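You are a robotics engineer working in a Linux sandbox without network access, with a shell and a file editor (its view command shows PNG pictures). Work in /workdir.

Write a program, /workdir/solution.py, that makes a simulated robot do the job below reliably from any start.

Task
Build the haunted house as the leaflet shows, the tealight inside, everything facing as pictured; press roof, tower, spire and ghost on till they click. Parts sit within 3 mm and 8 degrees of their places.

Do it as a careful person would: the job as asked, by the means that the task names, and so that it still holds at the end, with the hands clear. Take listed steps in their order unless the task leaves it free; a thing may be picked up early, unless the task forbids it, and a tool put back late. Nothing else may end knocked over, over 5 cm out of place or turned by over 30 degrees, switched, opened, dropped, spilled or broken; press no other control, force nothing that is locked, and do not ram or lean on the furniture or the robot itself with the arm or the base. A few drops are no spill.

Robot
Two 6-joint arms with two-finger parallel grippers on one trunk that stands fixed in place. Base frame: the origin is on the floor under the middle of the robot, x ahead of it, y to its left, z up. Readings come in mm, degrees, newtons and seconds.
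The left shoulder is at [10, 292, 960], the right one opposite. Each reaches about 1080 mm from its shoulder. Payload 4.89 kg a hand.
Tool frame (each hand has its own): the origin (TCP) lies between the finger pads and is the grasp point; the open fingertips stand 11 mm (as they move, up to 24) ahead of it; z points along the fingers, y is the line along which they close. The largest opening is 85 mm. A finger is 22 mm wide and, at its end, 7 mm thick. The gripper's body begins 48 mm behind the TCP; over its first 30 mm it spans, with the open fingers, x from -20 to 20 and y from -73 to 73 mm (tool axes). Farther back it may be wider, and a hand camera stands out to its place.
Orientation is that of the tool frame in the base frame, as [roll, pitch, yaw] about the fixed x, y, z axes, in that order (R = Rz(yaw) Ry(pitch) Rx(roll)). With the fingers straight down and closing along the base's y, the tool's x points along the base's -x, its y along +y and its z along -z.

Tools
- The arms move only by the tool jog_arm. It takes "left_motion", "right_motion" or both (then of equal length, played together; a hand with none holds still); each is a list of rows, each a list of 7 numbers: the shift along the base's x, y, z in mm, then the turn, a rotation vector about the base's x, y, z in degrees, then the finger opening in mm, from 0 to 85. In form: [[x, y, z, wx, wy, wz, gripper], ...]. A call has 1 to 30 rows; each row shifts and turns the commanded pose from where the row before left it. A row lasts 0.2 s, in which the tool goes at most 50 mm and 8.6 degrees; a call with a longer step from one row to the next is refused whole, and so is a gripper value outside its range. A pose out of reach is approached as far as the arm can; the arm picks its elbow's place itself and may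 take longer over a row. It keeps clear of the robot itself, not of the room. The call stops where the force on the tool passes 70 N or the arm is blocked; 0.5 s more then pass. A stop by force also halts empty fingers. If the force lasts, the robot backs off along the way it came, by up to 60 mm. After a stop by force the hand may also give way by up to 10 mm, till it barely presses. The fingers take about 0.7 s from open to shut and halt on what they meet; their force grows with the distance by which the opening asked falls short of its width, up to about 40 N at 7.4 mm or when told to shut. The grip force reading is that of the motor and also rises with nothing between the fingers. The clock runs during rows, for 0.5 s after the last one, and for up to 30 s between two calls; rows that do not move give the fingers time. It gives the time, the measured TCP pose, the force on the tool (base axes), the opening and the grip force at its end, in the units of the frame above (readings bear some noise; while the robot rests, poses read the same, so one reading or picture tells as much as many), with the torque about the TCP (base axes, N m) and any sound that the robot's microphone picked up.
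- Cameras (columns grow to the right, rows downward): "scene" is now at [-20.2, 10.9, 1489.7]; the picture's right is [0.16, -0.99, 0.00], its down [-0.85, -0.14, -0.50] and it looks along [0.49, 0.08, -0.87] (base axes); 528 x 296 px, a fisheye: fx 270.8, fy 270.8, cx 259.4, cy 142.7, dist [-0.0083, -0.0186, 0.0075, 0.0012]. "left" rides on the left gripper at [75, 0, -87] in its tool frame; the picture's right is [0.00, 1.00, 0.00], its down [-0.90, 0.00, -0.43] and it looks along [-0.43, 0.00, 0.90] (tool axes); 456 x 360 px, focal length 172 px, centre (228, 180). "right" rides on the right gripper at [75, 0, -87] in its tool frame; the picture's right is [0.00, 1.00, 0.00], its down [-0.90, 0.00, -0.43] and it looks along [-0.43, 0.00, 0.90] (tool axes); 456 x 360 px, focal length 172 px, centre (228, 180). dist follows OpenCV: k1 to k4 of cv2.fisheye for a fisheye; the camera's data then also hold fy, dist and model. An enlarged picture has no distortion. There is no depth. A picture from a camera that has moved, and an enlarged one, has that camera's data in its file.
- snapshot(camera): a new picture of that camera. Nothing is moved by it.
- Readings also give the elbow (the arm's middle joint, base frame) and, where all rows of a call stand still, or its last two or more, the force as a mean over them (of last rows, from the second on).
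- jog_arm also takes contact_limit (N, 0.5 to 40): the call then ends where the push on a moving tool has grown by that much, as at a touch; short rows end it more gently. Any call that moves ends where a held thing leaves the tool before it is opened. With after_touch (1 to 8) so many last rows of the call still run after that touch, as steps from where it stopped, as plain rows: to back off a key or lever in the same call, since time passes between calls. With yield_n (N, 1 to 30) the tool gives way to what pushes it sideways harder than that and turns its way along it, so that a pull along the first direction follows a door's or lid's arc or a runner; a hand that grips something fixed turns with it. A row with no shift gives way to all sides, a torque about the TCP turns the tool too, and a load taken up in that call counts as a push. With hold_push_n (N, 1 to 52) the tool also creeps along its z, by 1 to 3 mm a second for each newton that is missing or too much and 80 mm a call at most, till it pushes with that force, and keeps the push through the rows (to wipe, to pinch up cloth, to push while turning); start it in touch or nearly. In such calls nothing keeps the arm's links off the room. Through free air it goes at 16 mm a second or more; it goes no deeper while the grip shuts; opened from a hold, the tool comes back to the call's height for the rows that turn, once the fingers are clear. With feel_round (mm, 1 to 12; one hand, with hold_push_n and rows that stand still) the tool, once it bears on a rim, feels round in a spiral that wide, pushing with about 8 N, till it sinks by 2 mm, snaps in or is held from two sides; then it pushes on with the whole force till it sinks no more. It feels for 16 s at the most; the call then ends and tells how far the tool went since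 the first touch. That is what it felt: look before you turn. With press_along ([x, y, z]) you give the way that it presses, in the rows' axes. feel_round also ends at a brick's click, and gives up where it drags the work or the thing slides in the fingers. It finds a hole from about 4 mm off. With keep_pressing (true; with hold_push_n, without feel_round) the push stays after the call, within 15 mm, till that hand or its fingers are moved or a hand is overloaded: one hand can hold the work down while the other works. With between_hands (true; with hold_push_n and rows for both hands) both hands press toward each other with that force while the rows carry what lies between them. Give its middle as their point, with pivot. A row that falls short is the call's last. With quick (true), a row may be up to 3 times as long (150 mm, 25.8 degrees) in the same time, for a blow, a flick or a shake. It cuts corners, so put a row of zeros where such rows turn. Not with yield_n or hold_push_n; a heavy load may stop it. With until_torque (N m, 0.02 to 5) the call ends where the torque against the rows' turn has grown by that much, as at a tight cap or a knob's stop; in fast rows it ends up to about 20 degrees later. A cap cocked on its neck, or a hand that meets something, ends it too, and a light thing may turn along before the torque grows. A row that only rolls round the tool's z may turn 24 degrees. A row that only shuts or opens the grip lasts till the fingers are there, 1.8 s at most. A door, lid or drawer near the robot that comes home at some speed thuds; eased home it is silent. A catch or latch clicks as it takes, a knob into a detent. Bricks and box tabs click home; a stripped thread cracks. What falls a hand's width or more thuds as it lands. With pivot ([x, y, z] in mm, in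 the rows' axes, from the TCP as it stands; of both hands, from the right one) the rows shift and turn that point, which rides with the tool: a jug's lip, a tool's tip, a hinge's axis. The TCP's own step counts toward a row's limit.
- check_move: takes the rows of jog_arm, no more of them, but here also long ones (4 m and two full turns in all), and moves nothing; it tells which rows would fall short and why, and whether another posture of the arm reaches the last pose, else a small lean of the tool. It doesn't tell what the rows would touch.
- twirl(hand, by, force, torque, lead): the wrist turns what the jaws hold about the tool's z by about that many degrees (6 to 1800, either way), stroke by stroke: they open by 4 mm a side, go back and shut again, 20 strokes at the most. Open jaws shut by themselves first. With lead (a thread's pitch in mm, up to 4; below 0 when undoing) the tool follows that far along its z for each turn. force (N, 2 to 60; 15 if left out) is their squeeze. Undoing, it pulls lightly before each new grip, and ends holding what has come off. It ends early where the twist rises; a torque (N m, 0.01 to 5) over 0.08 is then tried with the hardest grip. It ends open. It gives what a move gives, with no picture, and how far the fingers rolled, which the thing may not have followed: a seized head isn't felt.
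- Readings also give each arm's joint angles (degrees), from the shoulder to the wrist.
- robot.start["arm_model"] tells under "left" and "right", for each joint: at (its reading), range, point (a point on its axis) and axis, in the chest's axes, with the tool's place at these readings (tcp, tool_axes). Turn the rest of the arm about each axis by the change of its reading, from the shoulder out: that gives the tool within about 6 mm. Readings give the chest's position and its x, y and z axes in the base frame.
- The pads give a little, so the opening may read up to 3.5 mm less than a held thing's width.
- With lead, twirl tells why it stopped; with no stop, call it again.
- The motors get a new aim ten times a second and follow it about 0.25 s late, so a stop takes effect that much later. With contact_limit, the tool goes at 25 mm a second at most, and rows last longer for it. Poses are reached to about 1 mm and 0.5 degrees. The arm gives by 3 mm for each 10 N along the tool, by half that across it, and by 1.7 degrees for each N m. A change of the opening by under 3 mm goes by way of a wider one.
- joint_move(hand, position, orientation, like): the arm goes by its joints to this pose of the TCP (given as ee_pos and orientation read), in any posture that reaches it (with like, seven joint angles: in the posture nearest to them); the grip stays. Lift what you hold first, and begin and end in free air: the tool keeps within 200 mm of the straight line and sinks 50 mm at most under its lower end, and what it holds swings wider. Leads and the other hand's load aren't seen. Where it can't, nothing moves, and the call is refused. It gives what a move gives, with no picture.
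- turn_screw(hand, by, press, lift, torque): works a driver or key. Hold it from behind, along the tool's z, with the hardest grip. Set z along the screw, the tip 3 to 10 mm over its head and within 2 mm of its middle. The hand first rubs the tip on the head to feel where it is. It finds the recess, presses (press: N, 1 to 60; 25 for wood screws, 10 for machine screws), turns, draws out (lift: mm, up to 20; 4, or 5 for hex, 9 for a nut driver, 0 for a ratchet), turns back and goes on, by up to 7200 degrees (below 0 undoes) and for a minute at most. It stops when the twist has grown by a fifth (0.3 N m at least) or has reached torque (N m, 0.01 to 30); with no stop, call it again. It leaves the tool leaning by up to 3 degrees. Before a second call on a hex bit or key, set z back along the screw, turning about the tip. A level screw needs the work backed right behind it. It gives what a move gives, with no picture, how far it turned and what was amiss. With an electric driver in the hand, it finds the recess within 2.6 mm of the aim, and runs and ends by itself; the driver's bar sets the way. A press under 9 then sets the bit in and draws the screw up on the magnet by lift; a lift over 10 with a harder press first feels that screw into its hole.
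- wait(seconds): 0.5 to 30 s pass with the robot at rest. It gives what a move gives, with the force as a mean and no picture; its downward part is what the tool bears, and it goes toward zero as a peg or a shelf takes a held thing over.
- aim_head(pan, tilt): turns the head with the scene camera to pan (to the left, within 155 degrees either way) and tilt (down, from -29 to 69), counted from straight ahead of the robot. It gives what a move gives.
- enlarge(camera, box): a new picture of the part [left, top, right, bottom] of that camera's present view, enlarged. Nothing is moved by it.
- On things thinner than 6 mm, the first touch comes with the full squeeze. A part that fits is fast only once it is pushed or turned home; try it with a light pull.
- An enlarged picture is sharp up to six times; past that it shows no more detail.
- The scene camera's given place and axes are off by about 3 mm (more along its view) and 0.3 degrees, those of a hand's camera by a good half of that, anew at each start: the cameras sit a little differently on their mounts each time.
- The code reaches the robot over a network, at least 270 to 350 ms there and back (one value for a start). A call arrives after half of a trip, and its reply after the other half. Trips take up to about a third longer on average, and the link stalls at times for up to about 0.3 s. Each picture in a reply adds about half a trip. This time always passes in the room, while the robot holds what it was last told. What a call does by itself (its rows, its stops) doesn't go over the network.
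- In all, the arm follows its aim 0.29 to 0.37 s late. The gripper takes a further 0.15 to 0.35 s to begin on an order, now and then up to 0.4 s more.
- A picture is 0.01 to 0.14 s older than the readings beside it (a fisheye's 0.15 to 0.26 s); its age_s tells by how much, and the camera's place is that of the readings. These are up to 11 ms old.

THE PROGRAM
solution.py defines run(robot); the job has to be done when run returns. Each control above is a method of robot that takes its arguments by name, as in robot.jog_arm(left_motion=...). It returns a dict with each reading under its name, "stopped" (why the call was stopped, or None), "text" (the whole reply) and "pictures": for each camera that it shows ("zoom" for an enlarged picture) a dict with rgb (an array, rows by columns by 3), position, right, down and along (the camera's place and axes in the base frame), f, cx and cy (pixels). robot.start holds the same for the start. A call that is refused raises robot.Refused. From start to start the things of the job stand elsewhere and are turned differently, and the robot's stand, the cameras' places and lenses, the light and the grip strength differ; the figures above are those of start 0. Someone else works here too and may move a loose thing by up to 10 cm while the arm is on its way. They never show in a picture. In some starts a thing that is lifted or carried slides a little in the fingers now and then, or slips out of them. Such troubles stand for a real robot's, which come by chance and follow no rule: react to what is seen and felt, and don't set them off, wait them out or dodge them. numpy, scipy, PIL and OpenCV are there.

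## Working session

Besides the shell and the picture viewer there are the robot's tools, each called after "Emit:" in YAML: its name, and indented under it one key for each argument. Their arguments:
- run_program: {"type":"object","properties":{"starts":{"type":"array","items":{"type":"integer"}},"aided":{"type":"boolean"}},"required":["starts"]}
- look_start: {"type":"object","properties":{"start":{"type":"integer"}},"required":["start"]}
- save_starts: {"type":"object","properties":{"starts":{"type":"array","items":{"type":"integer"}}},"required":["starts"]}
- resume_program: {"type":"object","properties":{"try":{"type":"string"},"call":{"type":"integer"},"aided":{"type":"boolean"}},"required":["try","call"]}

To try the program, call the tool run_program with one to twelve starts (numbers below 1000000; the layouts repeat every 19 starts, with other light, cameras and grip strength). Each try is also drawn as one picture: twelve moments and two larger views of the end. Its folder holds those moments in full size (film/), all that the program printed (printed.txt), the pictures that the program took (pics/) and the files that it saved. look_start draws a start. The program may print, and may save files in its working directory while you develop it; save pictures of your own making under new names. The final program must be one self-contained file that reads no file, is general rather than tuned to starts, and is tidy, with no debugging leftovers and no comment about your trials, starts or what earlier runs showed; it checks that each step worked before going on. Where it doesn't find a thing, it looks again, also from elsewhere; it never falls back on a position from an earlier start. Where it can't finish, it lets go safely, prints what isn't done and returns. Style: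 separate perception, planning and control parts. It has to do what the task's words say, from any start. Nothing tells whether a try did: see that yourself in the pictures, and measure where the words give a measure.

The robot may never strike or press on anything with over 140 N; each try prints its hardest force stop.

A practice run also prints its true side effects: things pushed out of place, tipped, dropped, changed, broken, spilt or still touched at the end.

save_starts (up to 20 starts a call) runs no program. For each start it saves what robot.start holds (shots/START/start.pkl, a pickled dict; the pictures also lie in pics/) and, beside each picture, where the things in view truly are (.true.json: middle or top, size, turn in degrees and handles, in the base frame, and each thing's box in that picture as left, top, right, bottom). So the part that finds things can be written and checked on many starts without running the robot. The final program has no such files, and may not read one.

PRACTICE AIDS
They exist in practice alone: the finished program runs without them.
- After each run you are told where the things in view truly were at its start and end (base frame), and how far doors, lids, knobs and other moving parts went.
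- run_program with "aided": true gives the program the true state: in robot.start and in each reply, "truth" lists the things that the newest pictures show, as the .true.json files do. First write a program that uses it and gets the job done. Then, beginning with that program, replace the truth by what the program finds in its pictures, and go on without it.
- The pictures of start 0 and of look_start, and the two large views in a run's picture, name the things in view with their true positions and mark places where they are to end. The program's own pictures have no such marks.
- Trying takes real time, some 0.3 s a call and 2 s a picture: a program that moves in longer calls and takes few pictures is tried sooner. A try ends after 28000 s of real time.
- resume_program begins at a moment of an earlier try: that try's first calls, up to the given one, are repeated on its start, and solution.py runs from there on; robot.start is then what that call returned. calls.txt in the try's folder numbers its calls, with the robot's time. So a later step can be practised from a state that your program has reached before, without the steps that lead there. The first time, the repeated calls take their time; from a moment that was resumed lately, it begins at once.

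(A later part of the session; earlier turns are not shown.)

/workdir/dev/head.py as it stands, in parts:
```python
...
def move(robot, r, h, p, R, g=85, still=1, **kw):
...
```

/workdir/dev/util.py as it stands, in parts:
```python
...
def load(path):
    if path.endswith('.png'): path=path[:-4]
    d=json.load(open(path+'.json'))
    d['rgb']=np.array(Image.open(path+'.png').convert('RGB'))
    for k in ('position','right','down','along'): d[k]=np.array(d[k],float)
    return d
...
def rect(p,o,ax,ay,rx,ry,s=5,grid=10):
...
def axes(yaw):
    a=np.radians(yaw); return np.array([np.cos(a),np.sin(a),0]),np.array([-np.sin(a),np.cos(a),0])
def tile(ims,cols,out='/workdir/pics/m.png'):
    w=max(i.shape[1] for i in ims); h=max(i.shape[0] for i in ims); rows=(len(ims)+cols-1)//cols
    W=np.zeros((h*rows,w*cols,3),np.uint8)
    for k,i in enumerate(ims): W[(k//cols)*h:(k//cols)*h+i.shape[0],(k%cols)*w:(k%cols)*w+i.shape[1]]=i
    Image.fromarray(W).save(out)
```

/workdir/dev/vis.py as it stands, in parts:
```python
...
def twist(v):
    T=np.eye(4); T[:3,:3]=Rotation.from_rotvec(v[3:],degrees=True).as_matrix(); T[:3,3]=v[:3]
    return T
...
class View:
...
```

View /workdir/pics/m.png

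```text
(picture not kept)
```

```bash
cd /workdir; cat > dev/m4.py <<'EOF'
import sys; sys.path.insert(0,'/workdir/dev')
from util import *
from vis import *
FIX=twist(np.array([-0.98,0.86,1.38,-0.28,-0.16,-0.01]))
def fixed(f):
    p=load(f+'_zoom'); T=View(p).T@FIX
    p['right'],p['down'],p['along'],p['position']=T[:3,0],T[:3,1],T[:3,2],T[:3,3]; return p
B='runs/006_start1/pics/'
ims=[]
for n in ('041','043','046'):
    p=load(B+n+'_zoom')
    ims.append(rect(p,[616.5,-63.6+11,1053.4],[1,0,0],[0,0,1],(-65,45),(-30,30),s=5))
A='runs/005_start1/pics/'
ax,ay=axes(-174)
for n in ('021','035','056'):
    ims.append(rect(fixed(A+n),[814.65,-164.0,740],ax,ay,(-25,25),(-20,20),s=8,grid=5))
tile(ims,3)
EOF
python3 dev/m4.py
```

```text
(no output)
```

View /workdir/pics/m.png

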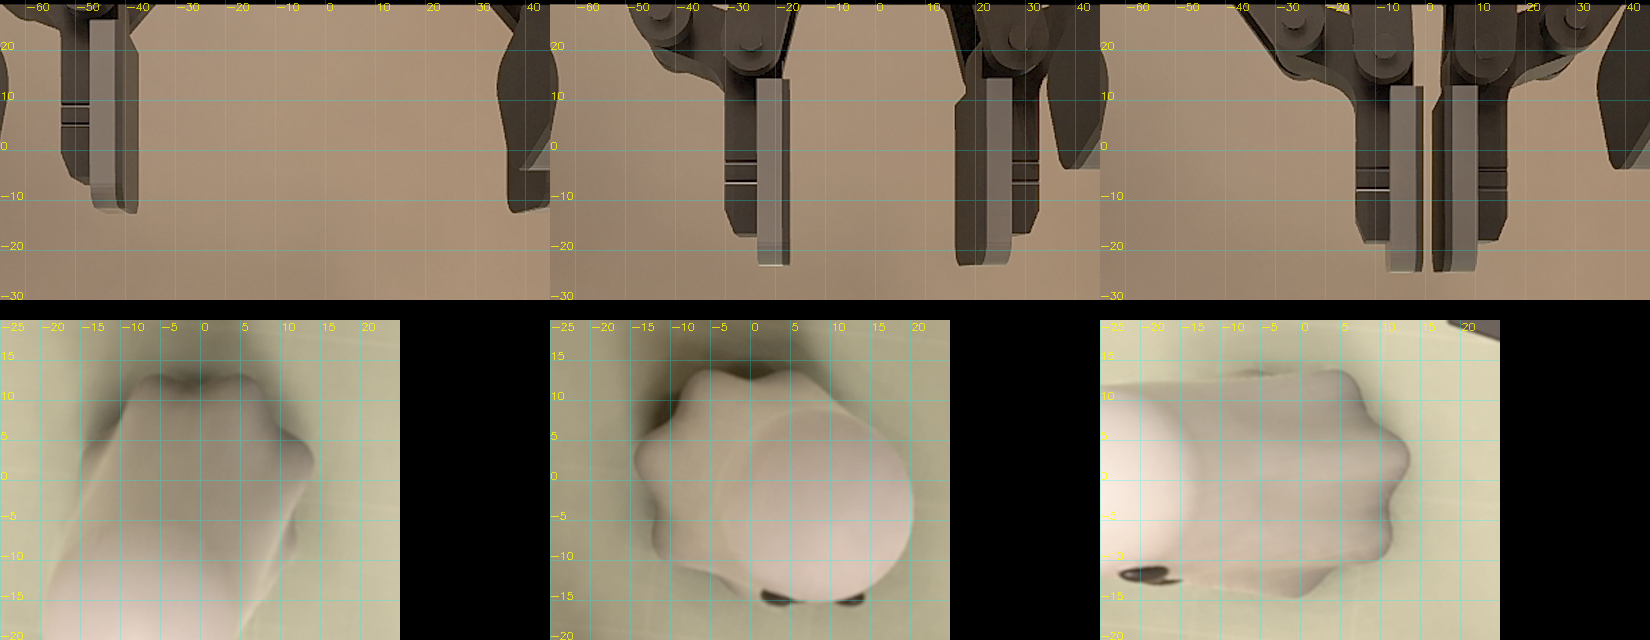

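```bash
cd /workdir; cat dev/head.py > solution.py; cat >> solution.py <<'EOF'
def run(robot):
    r = robot.start
    r = move(robot,r,'left',[450,400,1080],D)
    tgt=np.array([700,-300,950.])
    r=move(robot,r,'right',tgt,D,still=2)
    def j(rows,**kw):
        t0=time.time()
        r=robot.jog_arm(right_motion=rows,**kw)
        print('  ',r['t'],np.round(np.sum(rows,0)[:6],2),r['right_ee_pos'],r['right_orientation'],r['right_wrist_force'],r['stopped']); return r
    z=[0]*6+[85]
    for k in range(3):
        e=tgt-r['right_ee_pos']; r=j([list(e)+[0,0,0,85],z])
    for d in ([.3,0,0],[.3,0,0],[.3,0,0],[-.3,0,0],[-.3,0,0],[-.3,0,0],[-.3,0,0],[0,.3,0],[0,.3,0],[0,.3,0],[0,-.3,0],[0,-.3,0],[0,-.3,0],[0,-.3,0]):
        r=j([d+[0,0,0,85],z])
    for d in ([0,0,.3],[0,0,.3],[0,0,-.3],[0,0,-.3],[.3,0,0],[-.3,0,0],[0,.3,0],[0,-.3,0]):
        r=j([[0,0,0]+d+[85],z])
    for k in range(4): r=j([[0,0,-5,0,0,0,85]]*3+[z],contact_limit=5)
    print(r['text'])
    for k in range(2): r=j([[0,0,30,0,0,0,85],z])
    for k in range(2): r=j([[0,0,-30,0,0,0,85],z])
    r=j([[0,0,30,0,0,0,85]]*2+[z])
    print(robot.check_move(right_motion=[[400,-100,-150,0,0,0,85]]))
    r=j([[-20,-10,0,0,-4.5,0,85]]*10+[z])
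    r=j([[-15,0,-35,0,0,0,85]]*3+[z])
    print(r)
EOF
```

```text
(no output)
```

Emit:
run_program:
  starts: [1]
  aided: true

```text
start 1: the program ran to its end; ended at 59 s after 39 calls; force stops 0; side effects: none; picture: runs/007_start1/film.png
truly, at the start (base frame, mm): house base middle [688.0, -236.0, 780.0], turned -102.0 degrees; door wall middle [688.0, -88.0, 778.0], turned -90.0 degrees; window wall middle [733.0, -88.0, 778.0], turned -90.0 degrees; window wall middle [778.0, -88.0, 778.0], turned -90.0 degrees; window wall middle [823.0, -88.0, 778.0], turned -90.0 degrees; battery tealight middle [589.0, -366.0, 757.0], turned 7.0 degrees; house roof middle [599.0, -486.0, 768.0], turned 34.0 degrees; house tower middle [807.0, -374.0, 762.0], turned 96.0 degrees; tower spire middle [542.0, -288.0, 770.0], turned -62.0 degrees; yard ghost middle [815.0, -163.0, 761.0], turned -174.0 degrees; grinning pumpkin middle [636.0, 72.0, 755.0], turned -76.0 degrees; top hat middle [631.0, 157.0, 753.0], turned -90.0 degrees; toy candle middle [738.0, 102.0, 770.0], turned -90.0 degrees; raven middle [610.0, 234.0, 757.0], turned -102.0 degrees; picket fence middle [781.0, 64.0, 766.0], turned -90.0 degrees; picket fence middle [781.0, 140.0, 766.0], turned -90.0 degrees
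truly, at the end (base frame, mm): house base middle [688.0, -236.0, 780.0], turned -102.0 degrees; door wall middle [688.0, -88.0, 778.0], turned -90.0 degrees; window wall middle [733.0, -88.0, 778.0], turned -90.0 degrees; window wall middle [778.0, -88.0, 778.0], turned -90.0 degrees; window wall middle [823.0, -88.0, 778.0], turned -90.0 degrees; battery tealight middle [589.0, -366.0, 757.0], turned 7.0 degrees; house roof middle [599.0, -486.0, 768.0], turned 34.0 degrees; house tower middle [807.0, -374.0, 762.0], turned 96.0 degrees; tower spire middle [542.0, -288.0, 770.0], turned -62.0 degrees; yard ghost middle [815.0, -163.0, 761.0], turned -174.0 degrees; raven middle [610.0, 234.0, 757.0], turned -102.0 degrees; top hat middle [631.0, 157.0, 753.0], turned -90.0 degrees
gles': [-17.1, -16.5, 0.0, 113.2, 96.7, 90.0, -17.1], 'left_elbow': [-52.2, 377.9, 1368.9], 'right_ee_pos': [482.8, -399.9, 915.9], 'right_orientation': [-179.8, 45.0, -179.6], 'right_wrist_force': [-0.6, 0.1, 0.4], 'right_ft_torque': [-0.01, 0.0, 0.02], 'right_gripper_width': 85.3, 'right_finger_force': 0.1, 'right_joint angles': [-27.6, -0.8, 0.0, 159.1, 199.8, 70.9, -20.5], 'right_elbow': [57.1, -412.0, 1386.9], 'right hand out of reach, approached as far as the arm can': "row 2 (row 2: the arm would meet the robot's body; short by 37.0 mm and 0.0 degrees)", "right joints allow a turn about the tool's z of": [190.0, -150.0], 'chest position': [-0.2, 0.1, 960.0], 'chest axes': [[1.0, 0.0, 0.0001], [0.0, 1.0, -0.0001], [-0.0001, 0.0001, 1.0]], 'head pan, tilt': [-22.2, 46.9], 'truth': [{'name': 'house base', 'centre': [688.0, -236.0, 780.0], 'size': [156.0, 124.0, 80.0], 'yaw': -102.0, 'tilt': 0, 'foot_top_z': [740.0, 820.0]}, {'name': 'door wall', 'centre': [688.0, -88.0, 778.0], 'size':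 [56.0, 8.0, 70.0], 'yaw': -90.0, 'tilt': 0, 'foot_top_z': [743.0, 813.0]}, {'name': 'window wall', 'centre': [733.0, -88.0, 778.0], 'size': [56.0, 5.0, 70.0], 'yaw': -90.0, 'tilt': 0, 'foot_top_z': [743.0, 813.0]}, {'name': 'window wall', 'centre': [778.0, -88.0, 778.0], 'size': [56.0, 5.0, 70.0], 'yaw': -90.0, 'tilt': 0, 'foot_top_z': [743.0, 813.0]}, {'name': 'window wall', 'centre': [823.0, -88.0, 778.0], 'size': [56.0, 5.0, 70.0], 'yaw': -90.0, 'tilt': 0, 'foot_top_z': [743.0, 813.0]}, {'name': 'battery tealight', 'centre': [589.0, -366.0, 757.0], 'size': [38.0, 38.0, 34.0], 'yaw': 7.0, 'tilt': 0, 'foot_top_z': [740.0, 774.0]}, {'name': 'house roof', 'centre': [599.0, -486.0, 768.0], 'size': [92.0, 92.0, 57.0], 'yaw': 34.0, 'tilt': 0, 'foot_top_z': [740.0, 797.0]}, {'name': 'house tower', 'centre': [807.0, -374.0, 762.0], 'size': [34.0, 34.0, 45.0], 'yaw': 96.0, 'tilt': 0, 'foot_top_z': [740.0, 785.0]}, {'name': 'tower spire', 'centre': [542.0, -288.0, 770.0], 'size': [48.0, 48.0, 60.0], 'yaw': -62.0, 'tilt': 0, 'foot_top_z': [740.0, 800.0]}, {'name': 'yard ghost', 'centre': [815.0, -163.0, 761.0], 'size': [29.0, 29.0, 41.0], 'yaw': -174.0, 'tilt': 0, 'foot_top_z': [740.0, 781.0]}, {'name': 'raven', 'centre': [610.0, 234.0, 757.0], 'size': [32.0, 16.0, 35.0], 'yaw': -102.0, 'tilt': 0, 'foot_top_z': [740.0, 775.0]}, {'name': 'top hat', 'centre': [631.0, 157.0, 753.0], 'size': [38.0, 38.0, 27.0], 'yaw': -90.0, 'tilt': 0, 'foot_top_z': [740.0, 767.0]}], 'pictures': {}}
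```

```bash
cd /workdir; cut -c1-1500 runs/007_start1/printed.txt
```

```text
move 2.9 [ 450  400 1080] [451.8, 400.2, 1079.4] [-179.9, 0.0, -180.0] 85.0 None
move 5.2 [ 700. -300.  950.] [704.6, -298.4, 949.0] [179.9, -0.1, -180.0] 85.3 None
   6.6 [-4.6 -1.6  1.   0.   0.   0. ] [698.7, -300.3, 951.7] [179.9, 0.0, -180.0] [-0.6, -0.5, -0.5] None
   8.0 [ 1.3  0.3 -1.7  0.   0.   0. ] [698.6, -301.2, 949.3] [179.9, -0.1, -180.0] [0.2, -0.2, -0.8] None
   9.4 [1.4 1.2 0.7 0.  0.  0. ] [700.2, -300.2, 949.5] [179.9, -0.1, -180.0] [0.1, -0.3, 0.2] None
   10.7 [0.3 0.  0.  0.  0.  0. ] [699.3, -299.7, 949.6] [179.9, 0.0, -180.0] [0.0, 0.2, -1.2] None
   12.1 [0.3 0.  0.  0.  0.  0. ] [699.5, -299.8, 950.6] [179.9, 0.0, -180.0] [-0.4, -0.6, 0.4] None
   13.5 [0.3 0.  0.  0.  0.  0. ] [699.5, -299.8, 950.5] [179.9, -0.1, -180.0] [0.4, 0.0, 0.7] None
   14.8 [-0.3  0.   0.   0.   0.   0. ] [698.4, -299.1, 950.6] [179.9, 0.0, -180.0] [-0.6, 0.7, -0.8] None
   16.2 [-0.3  0.   0.   0.   0.   0. ] [699.1, -300.6, 949.3] [179.9, -0.1, -180.0] [0.1, 0.2, 1.0] None
   17.6 [-0.3  0.   0.   0.   0.   0. ] [699.1, -300.4, 950.6] [179.9, 0.0, -180.0] [0.1, -0.6, 0.2] None
   18.9 [-0.3  0.   0.   0.   0.   0. ] [698.0, -300.3, 949.7] [179.9, -0.1, -180.0] [0.1, 0.4, -0.3] None
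   20.3 [0.  0.3 0.  0.  0.  0. ] [698.5, -299.3, 949.5] [179.9, -0.1, -180.0] [0.7, 0.0, 0.3] None
   21.7 [0.  0.3 0.  0.  0.  0. ] [697.6, -299.0, 949.6] [179.9, 0.0, -180.0] [-0.1, 0.1, 0.3] None
   23.1 [0.  0.3 0.  0.  0.  0. ] [697.5, -298.8, 950.6] [179.9, 0.0, -180.0] [-0.1, -0.5, -0.7] None
   24.4 [ 0.  -0.3  0.   0.   0.   0. ] [697.5, -298.8, 950.5] [179.9, -0.1, -180.0] [0.3, 0.0, 0.4] None
   25.8 [ 0.  -0.3  0.   0.   0.   0. ] [697.5, -298.8, 950.5] [179.9, -0.1, -180.0] [-1.0, -0.7, 0.1] None
   27.2 [ 0.  -0.3  0.   0.   0.   0. ] [698.6, -299.3, 950.3] [179.9, -0.1, -180.0] [0.5, -0.1, -0.7] None
   28.6 [ 0.  -0.3  0.   0.   0.   0. ] [698.5, -299.5, 949.4] [179.9, -0.1, -180.0] [0.0, -0.2, 0.7] None
   29.9 [0.  0.  0.  0.  0.  0.3] [697.9, -300.3, 950.2] [179.9, 0.0, -180.0] [-0.2, -0.2, 0.0] None
   31.3 [0.  0.  0.  0.  0.  0.3] [697.9, -300.2, 950.1] [179.9, 0.0, -179.5] [0.3, 0.6, -0.2] None
   32.7 [ 0.   0.   0.   0.   0.  -0.3] [696.6, -300.8, 950.1] [179.9, 0.0, -179.5] [-0.1, 0.1, -0.1] None
   34.0 [ 0.   0.   0.   0.   0.  -0.3] [696.6, -300.7, 950.2] [179.9, 0.0, -180.0] [0.1, 0.0, -0.1] None
   35.4 [0.  0.  0.  0.3 0.  0. ] [696.6, -300.8, 950.2] [179.9, 0.0, -180.0] [-0.1, 0.9, 0.0] None
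   36.8 [ 0.   0.   0.  -0.3  0.   0. ] [696.7, -300.6, 949.3] [179.9, 0.0, -180.0] [0.2, 0.1, -0.3] None
   38.2 [0.  0.  0.  0.  0.3 0. ] [696.7, -300.6, 949.3] [179.9, 0.0, -180.0] [0.3, -0.8, -0.1] None
   39.5 [ 0.   0.   0.   0.  -0.3  0. ] [696.7, -300.6, 950.4] [179.9, 0.0, -180.0] [0.4, 0.8, 0.4] None
   41.3 [  0   0 -15   0   0   0] [698.0, -300.2, 935.1] [179.9, -0.1, -180.0] [0.7, 0.3, 1.0] None
   43.1 [  0   0 -15   0   0   0] [697.6, -300.7, 920.0] [179.9, -0.1, -180.0] [-1.0, 0.6, 0.3] None
   44.8 [  0   0 -15   0   0   0] [696.1, -299.9, 904.5] [179.9, -0.1, -180.0] [-0.1, -0.1, 0.9] None
   46.6 [  0   0 -15   0   0   0] [698.0, -300.7, 890.6] [179.9, 0.0, -180.0] [0.2, 0.6, 0.9] None
t: 46.6
left_ee_pos: [451.9, 400.2, 1079.5]
left_orientation: [180.0, 0.0, -180.0]
left_wrist_force: [-0.3, -0.2, -0.1]
left_ft_torque: [0.03, 0.02, -0.03]
left_gripper_width: 85.0
left_finger_force: 0.0
left_joint angles: [-17.1, -16.5, 0.0, 113.2, 96.7, 90.0, -17.1]
left_elbow: [-52.2, 377.9, 1368.9]
right_ee_pos: [698.0, -300.7, 890.6]
right_orientation: [179.9, 0.0, -180.0]
right_wrist_force: [0.2, 0.6, 0.9]
right_ft_torque: [-0.02, 0.0, 0.01]
right_gripper_width: 85.3
right_finger_force: 0.1
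right_joint angles: [-1.4, 28.0, 0.0, 93.1, 121.1, 89.9, -1.4]
right_elbow: [259.8, -416.6, 1335.9]
right joints allow a turn about the tool's z of: [170.0, -170.0]
chest position: [-0.2, -0.0, 960.0]
chest axes: [[1.0, 0.0, 0.0], [0.0, 1.0, 0.0], [0.0, 0.0, 1.0]]
head pan, tilt: [-22.2, 46.9]
   48.0 [ 0  0 30  0  0  0] [696.7, -300.3, 918.7] [179.9, 0.0, -180.0] [0.9, 0.4, -0.2] None
   49.4 [ 0  0 30  0  0  0] [695.9, -301.4, 948.4] [179.9, -0.1, -180.0] [-0.2, 0.9, -0.7] None
   50.7 [  0   0 -30   0   0   0] [697.3, -297.6, 919.3] [179.9, -0.1, -180.0] [-0.2, -0.1, 0.3] None
   52.1 [  0   0 -30   0   0   0] [698.7, -296.8, 889.0] [179.9, -0.1, -180.0] [0.1, 0.2, -0.5] None
   53.6 [ 0  0 60  0  0  0] [698.5, -299.8, 948.6] [179.9, 0.0, -180.0] [0.1, 0.7, -0.7] None
{'stopped': None, 'text': 'right hand would fall short: row 1 (row 1: joint 3 at its end (1 is at the shoulder); short by 133.0 mm and 0.0 degrees; no clear posture reaches the last pose from here)', 'right hand would fall short': 'row 1 (row 1: joint 3 at its end (1 is at the shoulder); short by 133.0 mm and 0.0 degrees; no clear posture reaches the last pose from here)', 'truth': [{'name': 'house base', 'centre': [688.0, -236.0, 780.0], 'size': [156.0, 124.0, 80.0], 'yaw': -102.0, 'tilt': 0, 'foot_top_z': [740.0, 820.0]}, {'name': 'door wall', 'centre': [688.0, -88.0, 778.0], 'size': [56.0, 8.0, 70.0], 'yaw': -90.0, 'tilt': 0, 'foot_top_z': [743.0, 813.0]}, {'name': 'window wall', 'centre': [733.0, -88.0, 778.0], 'size': [56.0, 5.0, 70.0], 'yaw': -90.0, 'tilt': 0, 'foot_top_z': [743.0, 813.0]}, {'name': 'window wall', 'centre': [778.0, -88.0, 778.0], 'size': [56.0, 5.0, 70.0], 'yaw': -90.0, 'tilt': 0, 'foot_top_z': [743.0, 813.0]}, {'name': 'window wall', 'centre': [823.0, -88.0, 778.0], 'size': [56.0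, 5.0, 70.0], 'yaw': -90.0, 'tilt': 0, 'foot_top_z': [743.0, 813.0]}, {'name': 'battery tealight', 'centre': [589.0, -366.0, 757.0], 'size': [38.0, 38.0, 34.0], 'yaw': 7.0, 'tilt': 0, 'foot_top_z': [740.0, 774.0]}, {'name': 'house roof', 'centre': [599.0, -486.0, 768.0], 'size': [92.0, 92.0, 57.0], 'yaw': 34.0, 'tilt': 0, 'foot_top_z': [740.0, 797.0]}, {'name': 'house tower', 'centre': [807.0, -374.0, 762.0], 'size': [34.0, 34.0, 45.0], 'yaw': 96.0, 'tilt': 0, 'foot_top_z': [74
   57.1 [-200. -100.    0.    0.  -45.    0.] [496.3, -399.6, 950.5] [-179.8, 45.0, -179.6] [0.0, -0.1, 0.6] None
   58.5 [ -45    0 -105    0    0    0] [482.8, -399.9, 915.9] [-179.8, 45.0, -179.6] [-0.6, 0.1, 0.4] None
{'stopped': None, 'text': "t: 58.5\nleft_ee_pos: [451.9, 400.3, 1079.5]\nleft_orientation: [180.0, 0.0, -180.0]\nleft_wrist_force: [0.1, 0.4, 0.7]\nleft_ft_torque: [0.02, 0.0, 0.0]\nleft_gripper_width: 85.0\nleft_finger_force: 0.0\nleft_joint angles: [-17.1, -16.5, 0.0, 113.2, 96.7, 90.0, -17.1]\nleft_elbow: [-52.2, 377.9, 1368.9]\nright_ee_pos: [482.8, -399.9, 915.9]\nright_orientation: [-179.8, 45.0, -179.6]\nright_wrist_force: [-0.6, 0.1, 0.4]\nright_ft_torque: [-0.01, 0.0, 0.02]\nright_gripper_width: 85.3\nright_finger_force: 0.1\nright_joint angles: [-27.6, -0.8, 0.0, 159.1, 199.8, 70.9, -20.5]\nright_elbow: [57.1, -412.0, 1386.9]\nright hand out of reach, approached as far as the arm can: row 2 (row 2: the arm would meet the robot's body; short by 37.0 mm and 0.0 degrees)\nright joints allow a turn about the tool's z of: [190.0, -150.0]\nchest position: [-0.2, 0.1, 960.0]\nchest axes: [[1.0, 0.0, 0.0001], [0.0, 1.0, -0.0001], [-0.0001, 0.0001, 1.0]]\nhead pan, tilt: [-22.2, 46.9]", 't': 58.5, 'left_ee_pos': [451.9, 400.3, 1079.5], 'left_orientation': [180.0, 0.0, -180.0], 'left_wrist_force':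 [0.1, 0.4, 0.7], 'left_ft_torque': [0.02, 0.0, 0.0], 'left_gripper_width': 85.0, 'left_finger_force': 0.0, 'left_joint angles': [-17.1, -16.5, 0.0, 113.2, 96.7, 90.0, -17.1], 'left_elbow': [-52.2, 377.9, 1368.9], 'right_ee_pos': [482.8, -399.9, 915.9], 'right_orientation': [-179.8, 45.0, -179.6], 'right_wrist_force': [-0.6, 0.1, 0.4], 'right_ft_torque': [-0.01, 0.0, 0.02], 'right_gr
```

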